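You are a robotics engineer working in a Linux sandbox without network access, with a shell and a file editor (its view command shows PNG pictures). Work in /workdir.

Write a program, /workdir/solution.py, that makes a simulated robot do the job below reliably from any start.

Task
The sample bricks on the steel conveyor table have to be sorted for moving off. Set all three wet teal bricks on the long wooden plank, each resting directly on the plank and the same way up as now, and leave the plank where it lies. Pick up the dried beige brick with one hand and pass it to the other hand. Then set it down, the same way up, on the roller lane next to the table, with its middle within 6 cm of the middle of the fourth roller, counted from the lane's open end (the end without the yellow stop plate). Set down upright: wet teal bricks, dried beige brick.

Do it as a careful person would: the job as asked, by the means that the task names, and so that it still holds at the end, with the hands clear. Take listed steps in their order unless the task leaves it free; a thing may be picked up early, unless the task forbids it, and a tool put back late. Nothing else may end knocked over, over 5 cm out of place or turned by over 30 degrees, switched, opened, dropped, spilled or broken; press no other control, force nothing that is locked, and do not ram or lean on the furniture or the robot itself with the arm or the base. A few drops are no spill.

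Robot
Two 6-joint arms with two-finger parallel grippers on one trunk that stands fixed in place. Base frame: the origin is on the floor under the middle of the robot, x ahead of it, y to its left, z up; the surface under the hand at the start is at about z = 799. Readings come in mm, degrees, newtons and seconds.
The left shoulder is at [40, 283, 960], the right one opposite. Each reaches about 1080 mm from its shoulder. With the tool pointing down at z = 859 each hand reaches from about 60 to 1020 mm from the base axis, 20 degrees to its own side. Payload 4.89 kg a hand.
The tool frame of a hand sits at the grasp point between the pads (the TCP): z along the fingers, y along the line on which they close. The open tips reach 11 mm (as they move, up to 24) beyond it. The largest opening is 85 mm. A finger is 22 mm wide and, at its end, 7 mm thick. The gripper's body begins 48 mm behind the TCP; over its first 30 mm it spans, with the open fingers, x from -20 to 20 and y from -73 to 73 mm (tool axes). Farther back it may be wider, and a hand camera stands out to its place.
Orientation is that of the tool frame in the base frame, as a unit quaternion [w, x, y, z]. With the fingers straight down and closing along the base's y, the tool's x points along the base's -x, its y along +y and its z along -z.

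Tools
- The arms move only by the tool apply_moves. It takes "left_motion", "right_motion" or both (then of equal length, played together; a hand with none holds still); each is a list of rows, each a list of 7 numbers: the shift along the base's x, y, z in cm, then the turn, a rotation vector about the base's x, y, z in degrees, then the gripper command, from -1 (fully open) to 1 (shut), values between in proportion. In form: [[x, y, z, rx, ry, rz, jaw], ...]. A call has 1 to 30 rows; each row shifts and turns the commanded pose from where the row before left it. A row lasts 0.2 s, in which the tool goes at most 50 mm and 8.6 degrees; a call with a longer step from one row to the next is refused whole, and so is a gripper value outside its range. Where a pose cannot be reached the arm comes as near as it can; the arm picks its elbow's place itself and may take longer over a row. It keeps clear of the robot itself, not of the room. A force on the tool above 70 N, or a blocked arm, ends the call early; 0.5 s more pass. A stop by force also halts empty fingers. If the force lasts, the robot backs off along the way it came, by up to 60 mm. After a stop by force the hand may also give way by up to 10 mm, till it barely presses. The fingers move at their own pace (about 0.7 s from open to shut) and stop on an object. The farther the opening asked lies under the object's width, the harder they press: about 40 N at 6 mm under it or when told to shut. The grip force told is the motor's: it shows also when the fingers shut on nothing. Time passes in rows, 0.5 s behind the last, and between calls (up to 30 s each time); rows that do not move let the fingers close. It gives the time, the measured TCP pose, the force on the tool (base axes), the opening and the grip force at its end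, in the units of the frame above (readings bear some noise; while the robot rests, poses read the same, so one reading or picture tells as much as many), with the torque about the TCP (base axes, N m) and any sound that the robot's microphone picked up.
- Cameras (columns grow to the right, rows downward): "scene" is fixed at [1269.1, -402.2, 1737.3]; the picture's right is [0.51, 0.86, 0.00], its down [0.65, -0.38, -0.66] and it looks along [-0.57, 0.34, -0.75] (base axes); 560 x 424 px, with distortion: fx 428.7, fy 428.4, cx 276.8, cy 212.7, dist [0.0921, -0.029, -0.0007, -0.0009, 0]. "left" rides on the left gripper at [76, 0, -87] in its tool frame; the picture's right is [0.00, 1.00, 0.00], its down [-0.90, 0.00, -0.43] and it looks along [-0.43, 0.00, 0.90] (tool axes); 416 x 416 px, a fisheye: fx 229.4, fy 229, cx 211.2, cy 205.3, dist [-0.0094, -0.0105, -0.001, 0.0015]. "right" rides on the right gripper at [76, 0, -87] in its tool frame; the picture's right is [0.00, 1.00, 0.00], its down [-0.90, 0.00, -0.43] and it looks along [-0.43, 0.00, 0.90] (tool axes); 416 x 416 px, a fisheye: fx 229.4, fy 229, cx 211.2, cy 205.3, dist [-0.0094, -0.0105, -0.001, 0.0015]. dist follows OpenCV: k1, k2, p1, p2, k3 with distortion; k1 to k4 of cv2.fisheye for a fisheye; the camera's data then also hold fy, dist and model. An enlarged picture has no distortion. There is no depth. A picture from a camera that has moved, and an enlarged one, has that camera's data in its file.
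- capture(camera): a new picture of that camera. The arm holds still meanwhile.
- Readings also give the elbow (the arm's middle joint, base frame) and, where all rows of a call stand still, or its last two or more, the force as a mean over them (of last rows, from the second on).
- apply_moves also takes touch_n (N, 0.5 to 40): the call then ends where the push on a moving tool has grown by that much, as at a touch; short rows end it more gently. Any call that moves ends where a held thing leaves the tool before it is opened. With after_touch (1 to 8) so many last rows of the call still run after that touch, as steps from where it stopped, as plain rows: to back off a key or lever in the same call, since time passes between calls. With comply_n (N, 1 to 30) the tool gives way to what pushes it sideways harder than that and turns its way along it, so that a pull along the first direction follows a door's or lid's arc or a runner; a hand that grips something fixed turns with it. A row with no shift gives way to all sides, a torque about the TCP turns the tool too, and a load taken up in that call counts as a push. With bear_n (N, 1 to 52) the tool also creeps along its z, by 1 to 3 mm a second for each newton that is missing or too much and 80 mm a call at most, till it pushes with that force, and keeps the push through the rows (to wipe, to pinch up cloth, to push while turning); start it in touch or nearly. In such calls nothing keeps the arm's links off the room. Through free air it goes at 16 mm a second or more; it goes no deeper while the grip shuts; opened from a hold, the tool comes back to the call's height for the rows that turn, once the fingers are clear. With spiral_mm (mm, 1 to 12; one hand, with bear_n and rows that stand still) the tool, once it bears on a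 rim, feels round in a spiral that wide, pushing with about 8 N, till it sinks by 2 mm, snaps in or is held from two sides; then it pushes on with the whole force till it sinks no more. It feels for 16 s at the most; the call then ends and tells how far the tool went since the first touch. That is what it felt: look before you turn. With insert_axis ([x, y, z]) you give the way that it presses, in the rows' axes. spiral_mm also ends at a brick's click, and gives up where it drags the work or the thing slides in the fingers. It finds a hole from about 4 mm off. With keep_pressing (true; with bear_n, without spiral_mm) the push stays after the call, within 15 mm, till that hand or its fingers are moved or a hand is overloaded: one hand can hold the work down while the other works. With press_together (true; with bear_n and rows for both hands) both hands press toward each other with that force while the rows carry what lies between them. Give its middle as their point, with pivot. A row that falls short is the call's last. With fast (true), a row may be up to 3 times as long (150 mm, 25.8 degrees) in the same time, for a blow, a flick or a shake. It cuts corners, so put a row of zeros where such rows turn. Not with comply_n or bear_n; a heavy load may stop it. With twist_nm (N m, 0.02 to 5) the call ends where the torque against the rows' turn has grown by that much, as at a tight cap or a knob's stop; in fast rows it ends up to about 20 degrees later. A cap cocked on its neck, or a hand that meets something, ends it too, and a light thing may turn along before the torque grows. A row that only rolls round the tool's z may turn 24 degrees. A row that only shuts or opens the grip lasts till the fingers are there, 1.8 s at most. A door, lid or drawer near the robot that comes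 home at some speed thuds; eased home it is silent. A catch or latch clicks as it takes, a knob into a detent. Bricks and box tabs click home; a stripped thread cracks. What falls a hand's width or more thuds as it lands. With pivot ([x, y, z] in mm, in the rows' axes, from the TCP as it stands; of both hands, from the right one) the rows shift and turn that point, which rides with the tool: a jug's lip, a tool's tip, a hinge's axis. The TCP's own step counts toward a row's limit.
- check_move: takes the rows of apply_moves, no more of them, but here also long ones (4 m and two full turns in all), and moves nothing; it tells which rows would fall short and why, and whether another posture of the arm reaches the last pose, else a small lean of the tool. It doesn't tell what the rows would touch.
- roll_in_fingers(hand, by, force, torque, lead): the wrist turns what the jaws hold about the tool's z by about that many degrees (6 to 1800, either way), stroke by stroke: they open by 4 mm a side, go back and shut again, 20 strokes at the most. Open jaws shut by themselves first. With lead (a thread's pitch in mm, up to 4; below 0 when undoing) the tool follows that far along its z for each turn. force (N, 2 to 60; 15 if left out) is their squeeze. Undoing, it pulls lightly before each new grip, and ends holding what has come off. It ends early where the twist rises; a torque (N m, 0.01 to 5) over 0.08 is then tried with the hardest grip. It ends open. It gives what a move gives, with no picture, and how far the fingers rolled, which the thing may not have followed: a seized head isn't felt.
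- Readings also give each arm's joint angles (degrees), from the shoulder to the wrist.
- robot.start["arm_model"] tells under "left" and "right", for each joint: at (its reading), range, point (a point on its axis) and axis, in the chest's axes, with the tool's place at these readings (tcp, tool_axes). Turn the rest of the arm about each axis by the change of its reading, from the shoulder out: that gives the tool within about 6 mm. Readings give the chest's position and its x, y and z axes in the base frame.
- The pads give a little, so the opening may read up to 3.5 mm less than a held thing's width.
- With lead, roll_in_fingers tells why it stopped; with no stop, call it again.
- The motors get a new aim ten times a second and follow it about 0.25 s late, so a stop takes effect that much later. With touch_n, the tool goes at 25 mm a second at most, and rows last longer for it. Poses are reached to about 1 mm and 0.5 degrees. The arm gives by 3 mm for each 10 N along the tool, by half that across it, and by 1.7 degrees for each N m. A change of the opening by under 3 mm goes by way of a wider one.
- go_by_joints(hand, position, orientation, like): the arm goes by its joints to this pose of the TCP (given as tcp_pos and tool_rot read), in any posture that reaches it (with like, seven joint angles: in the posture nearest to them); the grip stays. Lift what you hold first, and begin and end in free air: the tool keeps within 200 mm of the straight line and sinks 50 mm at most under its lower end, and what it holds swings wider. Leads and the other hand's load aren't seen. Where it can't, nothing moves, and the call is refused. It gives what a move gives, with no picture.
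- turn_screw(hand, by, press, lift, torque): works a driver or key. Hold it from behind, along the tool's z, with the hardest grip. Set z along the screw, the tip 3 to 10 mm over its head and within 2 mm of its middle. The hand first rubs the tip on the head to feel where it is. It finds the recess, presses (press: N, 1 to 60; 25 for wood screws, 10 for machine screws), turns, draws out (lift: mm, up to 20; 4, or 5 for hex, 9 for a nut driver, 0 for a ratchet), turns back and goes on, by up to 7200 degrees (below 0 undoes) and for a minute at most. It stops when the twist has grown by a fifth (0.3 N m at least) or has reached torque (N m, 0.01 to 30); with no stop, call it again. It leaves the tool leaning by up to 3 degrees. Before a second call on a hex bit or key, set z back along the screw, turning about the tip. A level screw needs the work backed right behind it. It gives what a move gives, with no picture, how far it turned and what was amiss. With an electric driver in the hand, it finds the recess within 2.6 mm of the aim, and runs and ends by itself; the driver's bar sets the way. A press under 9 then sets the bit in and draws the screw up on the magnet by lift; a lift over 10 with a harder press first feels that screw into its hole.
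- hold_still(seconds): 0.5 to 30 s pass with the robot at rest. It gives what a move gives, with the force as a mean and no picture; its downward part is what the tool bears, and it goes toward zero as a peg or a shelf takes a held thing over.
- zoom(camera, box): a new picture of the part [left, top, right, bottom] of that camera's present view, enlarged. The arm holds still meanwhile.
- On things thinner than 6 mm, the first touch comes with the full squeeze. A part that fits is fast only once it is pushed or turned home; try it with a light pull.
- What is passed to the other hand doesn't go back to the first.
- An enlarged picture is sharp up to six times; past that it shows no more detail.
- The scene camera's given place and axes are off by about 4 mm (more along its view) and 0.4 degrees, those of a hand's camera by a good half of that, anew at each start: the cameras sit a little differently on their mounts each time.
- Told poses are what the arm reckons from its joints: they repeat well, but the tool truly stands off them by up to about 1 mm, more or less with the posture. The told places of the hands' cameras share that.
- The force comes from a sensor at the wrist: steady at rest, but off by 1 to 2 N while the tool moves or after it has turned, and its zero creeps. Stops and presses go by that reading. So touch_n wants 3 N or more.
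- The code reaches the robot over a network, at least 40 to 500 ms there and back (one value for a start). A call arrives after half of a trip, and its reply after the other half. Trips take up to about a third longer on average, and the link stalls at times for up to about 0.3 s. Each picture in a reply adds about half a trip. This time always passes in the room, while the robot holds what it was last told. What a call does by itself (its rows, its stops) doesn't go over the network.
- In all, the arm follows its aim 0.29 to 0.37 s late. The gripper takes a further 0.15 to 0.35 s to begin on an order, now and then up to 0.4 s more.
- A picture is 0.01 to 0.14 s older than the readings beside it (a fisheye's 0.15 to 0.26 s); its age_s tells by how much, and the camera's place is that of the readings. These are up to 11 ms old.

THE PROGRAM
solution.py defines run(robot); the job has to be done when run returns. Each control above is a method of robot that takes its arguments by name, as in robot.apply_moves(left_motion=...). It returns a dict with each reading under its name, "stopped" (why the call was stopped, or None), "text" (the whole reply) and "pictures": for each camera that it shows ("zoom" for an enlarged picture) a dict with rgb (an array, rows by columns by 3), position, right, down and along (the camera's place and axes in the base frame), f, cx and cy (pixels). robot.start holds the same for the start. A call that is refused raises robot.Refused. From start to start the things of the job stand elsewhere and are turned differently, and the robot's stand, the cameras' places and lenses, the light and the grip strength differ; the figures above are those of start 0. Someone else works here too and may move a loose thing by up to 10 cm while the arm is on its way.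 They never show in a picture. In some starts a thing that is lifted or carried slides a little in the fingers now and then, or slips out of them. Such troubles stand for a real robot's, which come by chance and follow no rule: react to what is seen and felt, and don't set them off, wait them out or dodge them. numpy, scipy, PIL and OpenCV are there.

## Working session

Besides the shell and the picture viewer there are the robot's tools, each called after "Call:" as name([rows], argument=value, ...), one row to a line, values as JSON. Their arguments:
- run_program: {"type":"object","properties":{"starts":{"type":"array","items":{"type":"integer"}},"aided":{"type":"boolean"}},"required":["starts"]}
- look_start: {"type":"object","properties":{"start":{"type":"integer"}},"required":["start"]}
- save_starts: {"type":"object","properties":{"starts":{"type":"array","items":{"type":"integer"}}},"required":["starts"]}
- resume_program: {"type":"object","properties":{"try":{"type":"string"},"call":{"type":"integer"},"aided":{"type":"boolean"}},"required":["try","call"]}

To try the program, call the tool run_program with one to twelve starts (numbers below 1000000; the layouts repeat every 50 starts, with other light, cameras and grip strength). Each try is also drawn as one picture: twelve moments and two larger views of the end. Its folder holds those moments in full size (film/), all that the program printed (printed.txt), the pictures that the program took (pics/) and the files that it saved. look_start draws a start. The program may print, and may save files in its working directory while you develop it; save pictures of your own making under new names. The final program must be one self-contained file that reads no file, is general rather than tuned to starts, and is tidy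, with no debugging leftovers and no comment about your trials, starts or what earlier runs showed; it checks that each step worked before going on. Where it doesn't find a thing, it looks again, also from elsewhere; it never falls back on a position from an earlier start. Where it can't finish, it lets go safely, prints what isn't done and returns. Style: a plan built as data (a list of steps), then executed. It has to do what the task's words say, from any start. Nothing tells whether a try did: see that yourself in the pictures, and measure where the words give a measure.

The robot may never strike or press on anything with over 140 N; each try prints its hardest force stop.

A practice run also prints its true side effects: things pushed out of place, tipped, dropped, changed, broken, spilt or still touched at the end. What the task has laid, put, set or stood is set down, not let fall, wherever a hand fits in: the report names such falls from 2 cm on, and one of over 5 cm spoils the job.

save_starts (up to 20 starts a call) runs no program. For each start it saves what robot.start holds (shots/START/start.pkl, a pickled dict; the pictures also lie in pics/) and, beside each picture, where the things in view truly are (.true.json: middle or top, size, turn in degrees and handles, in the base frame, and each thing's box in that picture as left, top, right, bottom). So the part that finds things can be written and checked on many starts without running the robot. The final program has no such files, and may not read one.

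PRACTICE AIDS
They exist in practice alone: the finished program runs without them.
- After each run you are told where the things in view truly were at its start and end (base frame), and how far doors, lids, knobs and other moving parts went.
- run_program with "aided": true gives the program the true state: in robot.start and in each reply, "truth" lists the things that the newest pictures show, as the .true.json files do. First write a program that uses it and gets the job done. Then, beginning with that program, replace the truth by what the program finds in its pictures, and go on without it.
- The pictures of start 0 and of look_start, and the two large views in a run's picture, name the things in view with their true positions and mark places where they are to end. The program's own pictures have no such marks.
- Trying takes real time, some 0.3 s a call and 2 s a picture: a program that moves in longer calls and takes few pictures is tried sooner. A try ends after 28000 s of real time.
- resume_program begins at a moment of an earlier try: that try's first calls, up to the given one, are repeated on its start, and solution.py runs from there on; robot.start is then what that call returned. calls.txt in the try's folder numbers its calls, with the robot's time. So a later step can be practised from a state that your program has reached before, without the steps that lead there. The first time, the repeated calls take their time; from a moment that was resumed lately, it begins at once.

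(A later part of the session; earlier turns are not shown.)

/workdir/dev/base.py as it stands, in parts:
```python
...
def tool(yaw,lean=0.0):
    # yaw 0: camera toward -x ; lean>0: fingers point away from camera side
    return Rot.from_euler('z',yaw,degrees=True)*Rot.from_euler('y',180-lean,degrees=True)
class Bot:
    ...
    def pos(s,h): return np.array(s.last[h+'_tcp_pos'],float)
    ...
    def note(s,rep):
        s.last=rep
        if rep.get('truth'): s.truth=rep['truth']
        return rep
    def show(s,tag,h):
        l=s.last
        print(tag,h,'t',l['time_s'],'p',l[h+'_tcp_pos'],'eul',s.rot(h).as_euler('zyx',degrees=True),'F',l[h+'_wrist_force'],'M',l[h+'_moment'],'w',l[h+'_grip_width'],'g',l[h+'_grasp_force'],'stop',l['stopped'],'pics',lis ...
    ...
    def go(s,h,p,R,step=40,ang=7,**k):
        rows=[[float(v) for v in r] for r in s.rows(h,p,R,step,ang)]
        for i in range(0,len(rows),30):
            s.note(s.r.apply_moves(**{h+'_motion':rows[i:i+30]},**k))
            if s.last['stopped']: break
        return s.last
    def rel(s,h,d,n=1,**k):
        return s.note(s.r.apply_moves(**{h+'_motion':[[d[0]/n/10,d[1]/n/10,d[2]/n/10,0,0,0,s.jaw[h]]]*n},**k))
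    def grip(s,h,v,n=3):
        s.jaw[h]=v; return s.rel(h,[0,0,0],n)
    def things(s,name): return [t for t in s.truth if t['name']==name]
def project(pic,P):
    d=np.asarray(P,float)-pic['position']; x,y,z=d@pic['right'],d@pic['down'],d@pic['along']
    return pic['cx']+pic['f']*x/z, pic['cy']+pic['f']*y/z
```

View /workdir/dev/v.png

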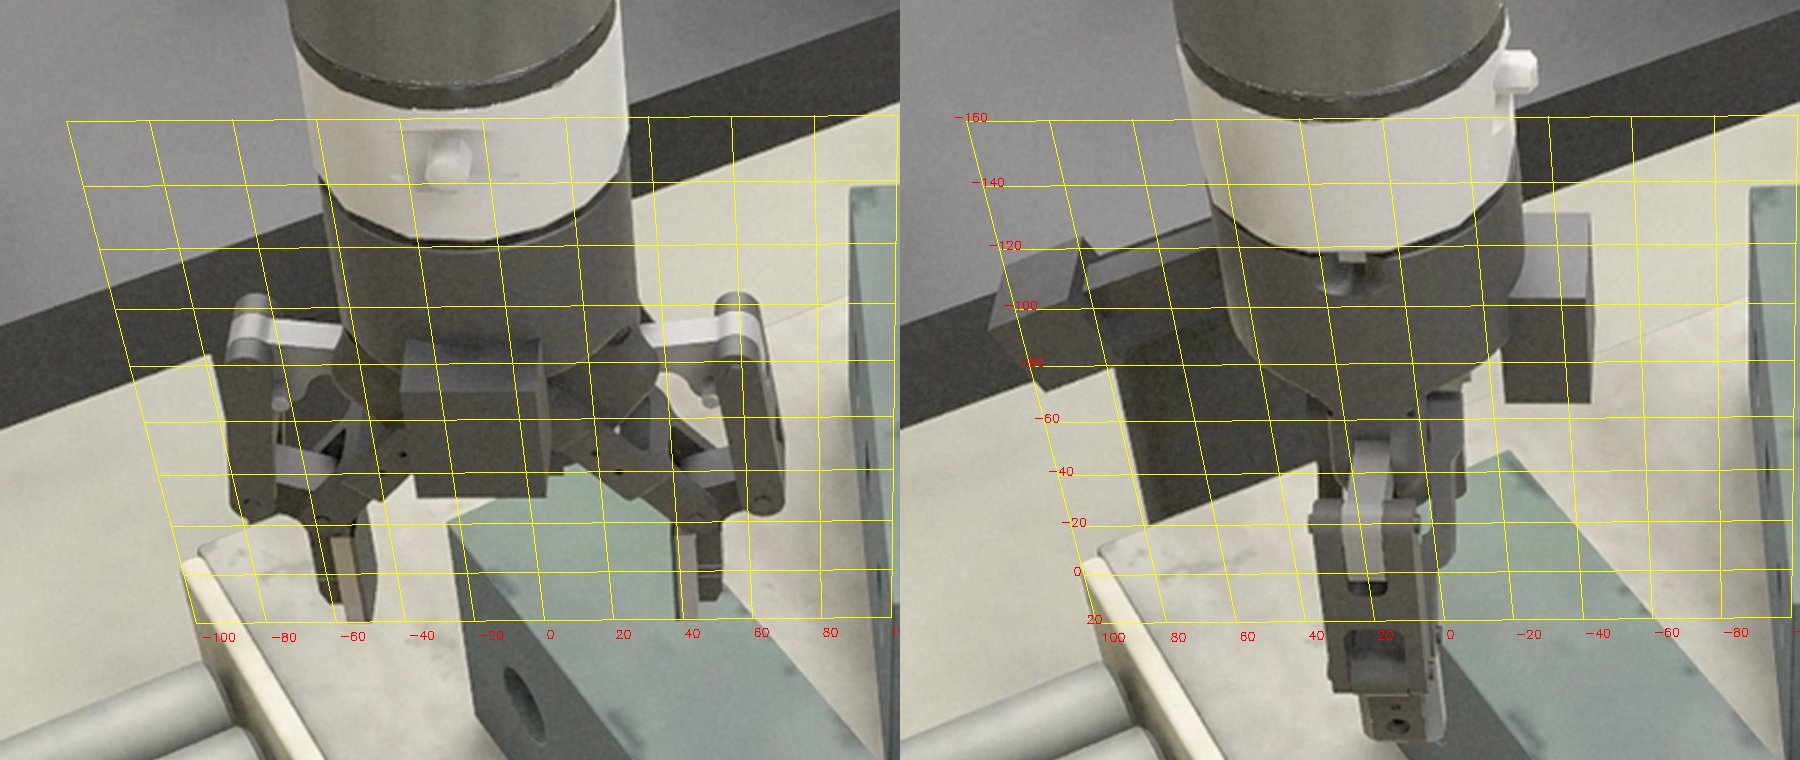

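```bash
cd /workdir; cat dev/base.py - > solution.py <<'E'
def run(robot):
    b=Bot(robot)
    b.go('right',[450,-500,1150],tool(0))
    def br():
        b.note(robot.capture(camera='left')); t=b.things('dried brick')[0]; return t
    b.go('left',[500,600,1100],tool(0))
    for off,depth,lean in ((6,23,0),(12,23,0),(12,14,0),(12,34,0),(12,18,28)):
        t=br(); c=np.array(t['centre']); yaw=t['yaw']-180
        e=-np.array([np.cos(np.radians(yaw)),np.sin(np.radians(yaw)),0])
        p=c+e*off
        b.go('left',[p[0],p[1],950],tool(yaw,lean)); b.go('left',[p[0],p[1],913-depth],tool(yaw,lean),touch_n=8)
        b.grip('left',1); b.rel('left',[0,0,45],5)
        for s in (0.5,4,12):
            b.note(robot.hold_still(seconds=s)); t=br(); print(off,depth,lean,s,b.pos('left'),b.last.get('left_moment'),t['centre'],t['tilt'],t['foot_top_z']) if 0 else None
            b.note(robot.hold_still(seconds=0.5)); print(off,depth,lean,s,b.pos('left'),b.last.get('left_moment'),t['centre'],t['tilt'],t['foot_top_z'])
        b.rel('left',[0,0,-46],10); b.grip('left',-1); b.rel('left',[0,0,70],2)
    b.go('left',[550,300,1100],tool(-90,0))
    for a in (28,):
        b.go('left',[550,60,1080],tool(-90,a)); b.go('left',[550,60,1080],tool(-90,a)); b.grip('left',-0.67)
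        b.go('right',[550,-100,1080],tool(90,a)); b.go('right',[550,-20,1080],tool(90,a)); b.show('R','right');b.show('L','left')
        for d in (10,20,25,30,35,40,45,50,55):
            r=robot.check_move(right_motion=[[0,d/10,0,0,0,0,-1]]); print(d,b.pos('left')[1]-b.pos('right')[1]-d,r['text'])
        for i in range(12):
            b.rel('right',[0,4,0],1,touch_n=4); print(b.pos('left')-b.pos('right'),b.last['right_wrist_force'],b.last['stopped'],b.last['text'].split('\n')[-1][:200])
            if b.last['stopped']: break
        sc=robot.start['pictures']['scene']; u,v=project(sc,b.pos('right')+[0,20,50]); robot.zoom(camera='scene',box=[int(u-90),int(v-70),int(u+90),int(v+70)])
        b.rel('right',[0,-60,0],2)
E
sed -i 's/        s.last=rep$/        s.last={**s.last,**rep}/' solution.py dev/base.py
```

```text
(no output)
```

Call:
run_program(starts=[0], aided=true)

```text
start 0: the program ran to its end; ended at 226 s after 116 calls; force stops 0; side effects: none; picture: runs/004_start0/film.png
truly, at the start (base frame, mm): wet brick middle [581.0, 338.0, 860.0], turned -167.0 degrees; wooden plank middle [889.0, 250.0, 811.0], turned 0.0 degrees; wet brick middle [630.0, -90.0, 860.0], turned -177.0 degrees; wet brick middle [537.0, 87.0, 860.0], turned -27.0 degrees; dried brick middle [528.0, 605.0, 856.0], turned 77.0 degrees; roller lane top [520.0, -380.0, 800.0], turned -90.0 degrees; fourth lane roller middle [557.0, -380.0, 780.0], turned to 0.0 degrees (shut 0.0, open 360.0); fifth lane roller middle [601.0, -380.0, 780.0], turned to 0.0 degrees (shut 0.0, open 360.0); third lane roller middle [513.0, -380.0, 780.0], turned to 0.0 degrees (shut 0.0, open 360.0); sixth lane roller middle [645.0, -380.0, 780.0], turned to 0.0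 degrees (shut 0.0, open 360.0); second lane roller middle [469.0, -380.0, 780.0], turned to 0.0 degrees (shut 0.0, open 360.0); seventh lane roller middle [689.0, -380.0, 780.0], turned to 0.0 degrees (shut 0.0, open 360.0); first lane roller middle [425.0, -380.0, 780.0], turned to 0.0 degrees (shut 0.0, open 360.0); eighth lane roller middle [733.0, -380.0, 780.0], turned to 0.0 degrees (shut 0.0, open 360.0); ninth lane roller middle [777.0, -380.0, 780.0], turned to 0.0 degrees (shut 0.0, open 360.0); tenth lane roller middle [821.0, -380.0, 780.0], turned to 0.0 degrees (shut 0.0, open 360.0)
truly, at the end (base frame, mm): wet brick middle [581.0, 338.0, 860.0], turned -167.0 degrees; wooden plank middle [889.0, 250.0, 811.0], turned 0.0 degrees; wet brick middle [630.0, -90.0, 860.0], turned -177.0 degrees; wet brick middle [537.0, 87.0, 860.0], turned -27.0 degrees; dried brick middle [529.0, 608.0, 856.0], turned 77.0 degrees; roller lane top [520.0, -380.0, 800.0], turned -90.0 degrees
truly, parts that move: fourth lane roller turns from 0 (shut) to 360 (open) degrees: 0 at the start, 0 to 0 on the way, 0 at the end; fifth lane roller turns from 0 (shut) to 360 (open) degrees: 0 at the start, 0 to 0 on the way, 0 at the end; third lane roller turns from 0 (shut) to 360 (open) degrees: 0 at the start, 0 to 0 on the way, 0 at the end; sixth lane roller turns from 0 (shut) to 360 (open) degrees: 0 at the start, 0 to 0 on the way, 0 at the end; second lane roller turns from 0 (shut) to 360 (open) degrees: 0 at the start, 0 to 0 on the way, 0 at the end; seventh lane roller turns from 0 (shut) to 360 (open) degrees: 0 at the start, 0 to 0 on the way, 0 at the end; first lane roller turns from 0 (shut) to 360 (open) degrees: 0 at the start, 0 to 0 on the way, 0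 at the end; eighth lane roller turns from 0 (shut) to 360 (open) degrees: 0 at the start, 0 to 0 on the way, 0 at the end
, -0.18, -0.01] [530.0, 607.0, 900.0] 1 [841.0, 959.0]
12 14 0 12 [532.2 617.4 943.9] [0.3, -0.09, -0.01] [530.0, 607.0, 900.0] 2 [840.0, 960.0]
12 34 0 0.5 [533.5 619.  923. ] [0.38, 0.11, -0.03] [531.0, 609.0, 894.0] 6 [825.0, 963.0]
12 34 0 4 [533.5 619.  923. ] [0.41, 0.06, -0.02] [531.0, 609.0, 894.0] 6 [825.0, 963.0]
12 34 0 12 [533.5 619.  923. ] [0.39, 0.02, -0.02] [531.0, 609.0, 894.0] 6 [825.0, 963.0]
12 18 28 0.5 [532.2 619.5 938.9] [0.26, -0.03, -0.01] [529.0, 608.0, 901.0] 0 [844.0, 957.0]
12 18 28 4 [532.2 619.5 938.9] [0.33, -0.11, 0.0] [529.0, 608.0, 901.0] 0 [844.0, 957.0]
12 18 28 12 [532.2 619.5 938.9] [0.36, -0.07, -0.01] [529.0, 608.0, 901.0] 0 [844.0, 957.0]
R right t 211.1 p [549.8, -20.0, 1080.1] eul [  89.94   -0.1  -151.75] F [0.5, -1.1, -1.2] M [0.21, 0.03, 0.02] w 85.3 g 0.0 stop None pics []
L left t 211.1 p [550.1, 60.5, 1079.2] eul [-89.86   0.22 151.59] F [-0.2, -0.3, -0.6] M [-0.02, -0.02, 0.0] w 71.3 g 0.1 stop None pics []
10 70.5 every row is in reach
20 60.5 every row is in reach
25 55.5 every row is in reach
30 50.5 every row is in reach
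35 45.5 every row is in reach
40 40.5 every row is in reach
45 35.5 every row is in reach
50 30.5 every row is in reach
55 25.5 every row is in reach
[ 0.1 76.8 -0.6] [-0.2, 0.1, -0.1] None chest axes: [[1.0, 0.0, 0.0], [0.0, 1.0, 0.0], [0.0, 0.0, 1.0]]
[-0.2 73.  -0.4] [-0.3, -0.2, -0.2] None chest axes: [[1.0, 0.0, 0.0], [0.0, 1.0, 0.0], [0.0, 0.0, 1.0]]
[ 0.2 69.1 -0.6] [0.6, -0.2, 0.0] None chest axes: [[1.0, 0.0, 0.0], [0.0, 1.0, 0.0], [0.0, 0.0, 1.0]]
[-0.3 64.9 -0.4] [-0.4, 0.1, 0.7] None chest axes: [[1.0, 0.0, 0.0], [0.0, 1.0, 0.0], [0.0, 0.0, 1.0]]
[-0.1 61.  -0.4] [0.1, 0.6, -0.2] None chest axes: [[1.0, 0.0, 0.0], [0.0, 1.0, 0.0], [0.0, 0.0, 1.0]]
[-0.2 57.2 -0.5] [-0.2, 0.3, 0.3] None chest axes: [[1.0, 0.0, 0.0], [0.0, 1.0, 0.0], [0.0, 0.0, 1.0]]
[-0.2 53.3 -0.6] [0.2, -0.1, -0.4] None chest axes: [[1.0, 0.0, 0.0], [0.0, 1.0, 0.0], [0.0, 0.0, 1.0]]
[ 0.6 48.6 -0.6] [0.4, 0.3, -0.1] None chest axes: [[1.0, 0.0, 0.0], [0.0, 1.0, -0.0001], [0.0, 0.0001, 1.0]]
[ 0.2 44.5 -0.8] [-0.6, -0.1, -0.1] None chest axes: [[1.0, 0.0, 0.0], [0.0, 1.0, -0.0001], [0.0, 0.0001, 1.0]]
[ 0.3 40.9 -0.4] [0.4, 0.3, -0.2] None chest axes: [[1.0, 0.0, 0.0], [0.0, 1.0, 0.0], [0.0, 0.0, 1.0]]
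[ 0.1 36.9 -0.8] [-0.1, -0.5, 0.1] None chest axes: [[1.0, 0.0, 0.0], [0.0, 1.0, 0.0], [0.0, 0.0, 1.0]]
[ 0.  32.9 -0.6] [-0.4, 0.5, -0.1] None chest axes: [[1.0, 0.0, 0.0], [0.0, 1.0, 0.0], [0.0, 0.0, 1.0]]
```

```bash
cd /workdir; d=$(ls -d runs/* | tail -1); cut -c1-220 $d/printed.txt | head -24; ls $d/pics | grep zoom
```

```text
6 23 0 0.5 [530.2 611.4 935.5] [0.22, 0.05, -0.01] [529.0, 606.0, 901.0] 0 [844.0, 959.0]
6 23 0 4 [530.2 611.4 935.5] [0.25, 0.0, -0.01] [529.0, 606.0, 901.0] 0 [844.0, 959.0]
6 23 0 12 [530.2 611.4 935.5] [0.21, -0.02, -0.01] [529.0, 606.0, 901.0] 0 [844.0, 959.0]
12 23 0 0.5 [531.5 616.9 934.1] [0.32, 0.02, -0.02] [529.0, 606.0, 900.0] 1 [841.0, 959.0]
12 23 0 4 [531.5 616.9 934.1] [0.3, 0.0, -0.02] [529.0, 606.0, 900.0] 3 [838.0, 962.0]
12 23 0 12 [531.5 616.9 934.1] [0.32, 0.03, -0.02] [529.0, 606.0, 899.0] 3 [836.0, 963.0]
12 14 0 0.5 [532.2 617.4 943.9] [0.36, -0.2, -0.02] [529.0, 607.0, 900.0] 1 [842.0, 958.0]
12 14 0 4 [532.2 617.4 943.9] [0.3, -0.18, -0.01] [530.0, 607.0, 900.0] 1 [841.0, 959.0]
12 14 0 12 [532.2 617.4 943.9] [0.3, -0.09, -0.01] [530.0, 607.0, 900.0] 2 [840.0, 960.0]
12 34 0 0.5 [533.5 619.  923. ] [0.38, 0.11, -0.03] [531.0, 609.0, 894.0] 6 [825.0, 963.0]
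12 34 0 4 [533.5 619.  923. ] [0.41, 0.06, -0.02] [531.0, 609.0, 894.0] 6 [825.0, 963.0]
12 34 0 12 [533.5 619.  923. ] [0.39, 0.02, -0.02] [531.0, 609.0, 894.0] 6 [825.0, 963.0]
12 18 28 0.5 [532.2 619.5 938.9] [0.26, -0.03, -0.01] [529.0, 608.0, 901.0] 0 [844.0, 957.0]
12 18 28 4 [532.2 619.5 938.9] [0.33, -0.11, 0.0] [529.0, 608.0, 901.0] 0 [844.0, 957.0]
12 18 28 12 [532.2 619.5 938.9] [0.36, -0.07, -0.01] [529.0, 608.0, 901.0] 0 [844.0, 957.0]
R right t 211.1 p [549.8, -20.0, 1080.1] eul [  89.94   -0.1  -151.75] F [0.5, -1.1, -1.2] M [0.21, 0.03, 0.02] w 85.3 g 0.0 stop None pics []
L left t 211.1 p [550.1, 60.5, 1079.2] eul [-89.86   0.22 151.59] F [-0.2, -0.3, -0.6] M [-0.02, -0.02, 0.0] w 71.3 g 0.1 stop None pics []
10 70.5 every row is in reach
20 60.5 every row is in reach
25 55.5 every row is in reach
30 50.5 every row is in reach
35 45.5 every row is in reach
40 40.5 every row is in reach
45 35.5 every row is in reach
140_zoom.json
140_zoom.png
```

```bash
cd /workdir; python3 -c "
from PIL import Image
import numpy as np
a=np.array(Image.open('runs/004_start0/pics/140_zoom.png').convert('RGB'))
Image.fromarray((255*(a/255.)**0.65).astype('uint8')).resize((840,int(a.shape[0]*840/a.shape[1]))).save('dev/v.png')"
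```

```text
(no output)
```

View /workdir/dev/v.png

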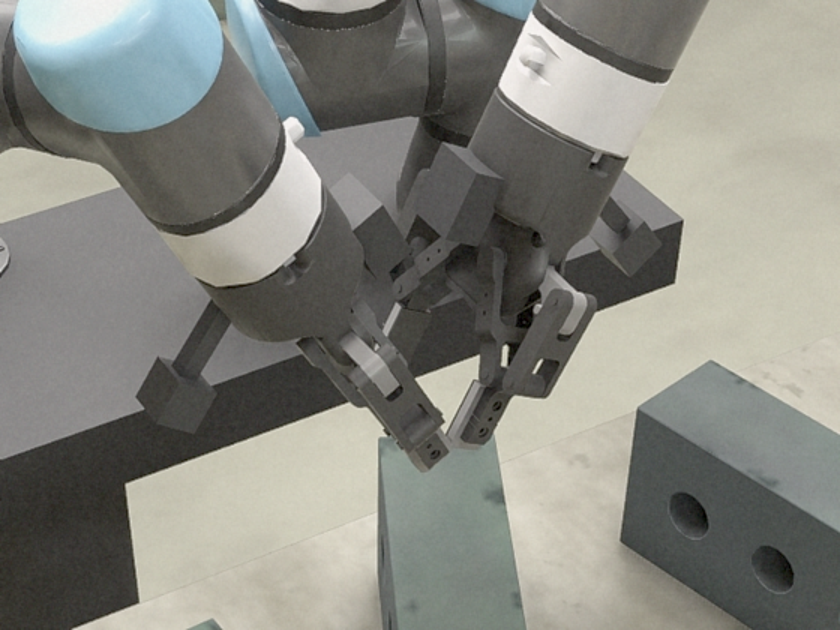

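```bash
cd /workdir; cat > dev/cam.py <<'E'
import numpy as np, cv2, pickle, json
def proj(pic,P):
    d=np.asarray(P,float)-pic['position']; x,y,z=d@pic['right'],d@pic['down'],d@pic['along']
    k=pic.get('dist')
    if pic.get('model')=='fisheye':
        r=np.hypot(x,y)+1e-9; t=np.arctan2(r,z); t2=t*t
        s=t*(1+t2*(k[0]+t2*(k[1]+t2*(k[2]+t2*k[3]))))/r; a,b=x*s,y*s
    else:
        a,b=x/z,y/z
        if k is not None:
            r2=a*a+b*b; g=1+r2*(k[0]+r2*(k[1]+r2*k[4]))
            a,b=a*g+2*k[2]*a*b+k[3]*(r2+2*a*a), b*g+k[2]*(r2+2*b*b)+2*k[3]*a*b
    return np.stack([pic['cx']+pic['f']*a,pic['cy']+pic.get('fy',pic['f'])*b],-1)
def warp(pic,x0,x1,y0,y1,z,s):
    X,Y=np.meshgrid(np.arange(x0,x1,s),np.arange(y0,y1,s),indexing='ij')
    uv=proj(pic,np.stack([X,Y,np.full(X.shape,z)],-1)).astype(np.float32)
    return cv2.remap(pic['rgb'],uv[...,0],uv[...,1],cv2.INTER_CUBIC)
def shot(s):
    d=pickle.load(open(f'/workdir/shots/{s}/start.pkl','rb')); th={}
    for c in ['scene','left','right']:
        for t in json.load(open(f'/workdir/shots/{s}/pics/000_{c}.true.json'))['things']:
            th.setdefault((t['name'],tuple(t.get('centre',t.get('top')))),t)
    return d,list(th.values())
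E
python3 - <<'E'
import sys; sys.path.insert(0,'dev')
from cam import *
from PIL import Image
rows=[]
ims=[]
for s,c in ((0,'right'),(0,'scene'),(23,'scene'),(15,'right')):
    d,th=shot(s); r=[t for t in th if t['name']=='fourth lane roller'][0]['centre']
    im=warp(d['pictures'][c],r[0]-220,r[0]+400,r[1]-230,r[1]+230,790,1.15)
    for x in range(-200,400,100): cv2.line(im,(0,int((x+220)/1.15)),(12,int((x+220)/1.15)),(255,0,0),1)
    for y in range(-200,201,50): cv2.line(im,(int((y+230)/1.15),0),(int((y+230)/1.15),12),(255,0,0),1)
    cv2.drawMarker(im,(200,191),(0,255,0)); ims.append(im)
rows.append(np.hstack(ims)); ims=[]
for s in (0,9,11,23,26,5,16,3):
    d,th=shot(s); r=[t for t in th if t['name']=='wooden plank'][0]['centre']
    im=warp(d['pictures']['scene'],r[0]-100,r[0]+260,r[1]-400,r[1]+400,829,2.0)
    for x in (80,100,120,140): cv2.line(im,(0,(x+100)//2),(400,(x+100)//2),(255,0,0),1)
    ims.append(im)
rows+= [np.hstack(ims[:4]),np.hstack(ims[4:])]
Image.fromarray(np.vstack(rows)).save('dev/v.png')
# finger symmetry
for c in('left','right'):
  out=[]
  for s in range(30):
    d,th=shot(s); p=d['pictures'][c]; out.append(p['rgb'])
  print(c,[(shot(s)[0]['pictures'][c]['cx'],shot(s)[0]['pictures'][c]['f']) for s in range(5)])
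E
```

```text
Traceback (most recent call last):
  File "<stdin>", line 19, in <module>
    return _nx.concatenate(arrs, 0, dtype=dtype, casting=casting)
           ~~~~~~~~~~~~~~~^^^^^^^^^^^^^^^^^^^^^^^^^^^^^^^^^^^^^^^
ValueError: all the input array dimensions except for the concatenation axis must match exactly, but along dimension 1, the array at index 0 has size 1604 and the array at index 1 has size 1600
```

View /workdir/dev/v.png

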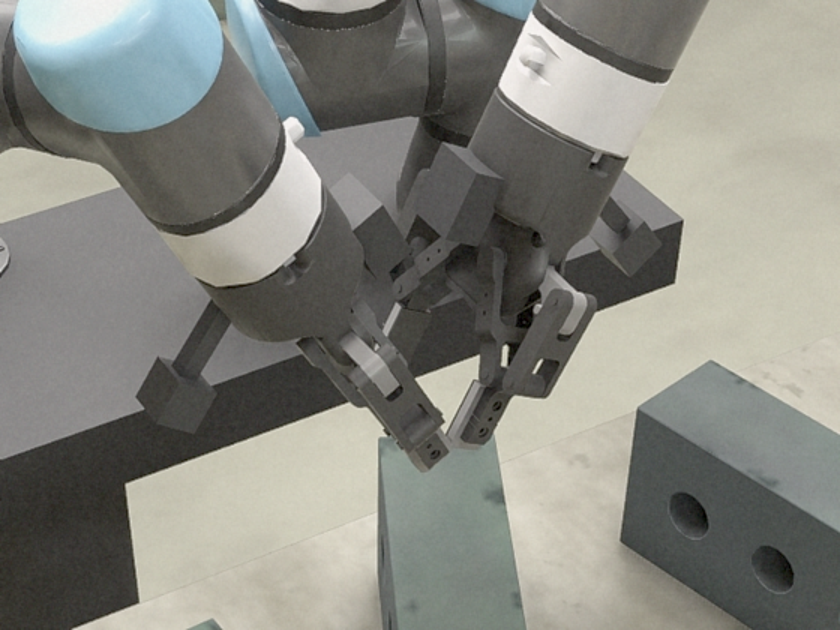

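```bash
cd /workdir; python3 - <<'E'
import sys; sys.path.insert(0,'dev')
from cam import *
from PIL import Image
rows=[]
ims=[]
for s,c in ((0,'right'),(0,'scene'),(23,'scene'),(15,'right')):
    d,th=shot(s); r=[t for t in th if t['name']=='fourth lane roller'][0]['centre']
    im=np.ascontiguousarray(warp(d['pictures'][c],r[0]-220,r[0]+400,r[1]-230,r[1]+230,790,1.15)[:,:400])
    for x in range(-200,400,100): cv2.line(im,(0,int((x+220)/1.15)),(12,int((x+220)/1.15)),(255,0,0),1)
    for y in range(-200,201,50): cv2.line(im,(int((y+230)/1.15),0),(int((y+230)/1.15),12),(255,0,0),1)
    cv2.drawMarker(im,(200,191),(0,255,0)); ims.append(im)
rows.append(np.hstack(ims)); ims=[]
for s in (0,9,11,23,26,5,16,3):
    d,th=shot(s); r=[t for t in th if t['name']=='wooden plank'][0]['centre']
    im=warp(d['pictures']['scene'],r[0]-100,r[0]+260,r[1]-400,r[1]+400,829,2.0)
    for x in (80,100,120,140): cv2.line(im,(0,(x+100)//2),(400,(x+100)//2),(255,0,0),1)
    ims.append(im)
rows+= [np.hstack(ims[:4]),np.hstack(ims[4:])]
Image.fromarray(np.vstack(rows)).save('dev/v.png')
for c in('left','right'):
  print(c,[(shot(s)[0]['pictures'][c]['cx'],shot(s)[0]['pictures'][c]['f']) for s in range(5)])
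E
```

```text
left [(211.2, 229.4), (211.2, 229.4), (211.2, 229.4), (211.2, 229.4), (211.2, 229.4)]
right [(211.2, 229.4), (211.2, 229.4), (211.2, 229.4), (211.2, 229.4), (211.2, 229.4)]
```

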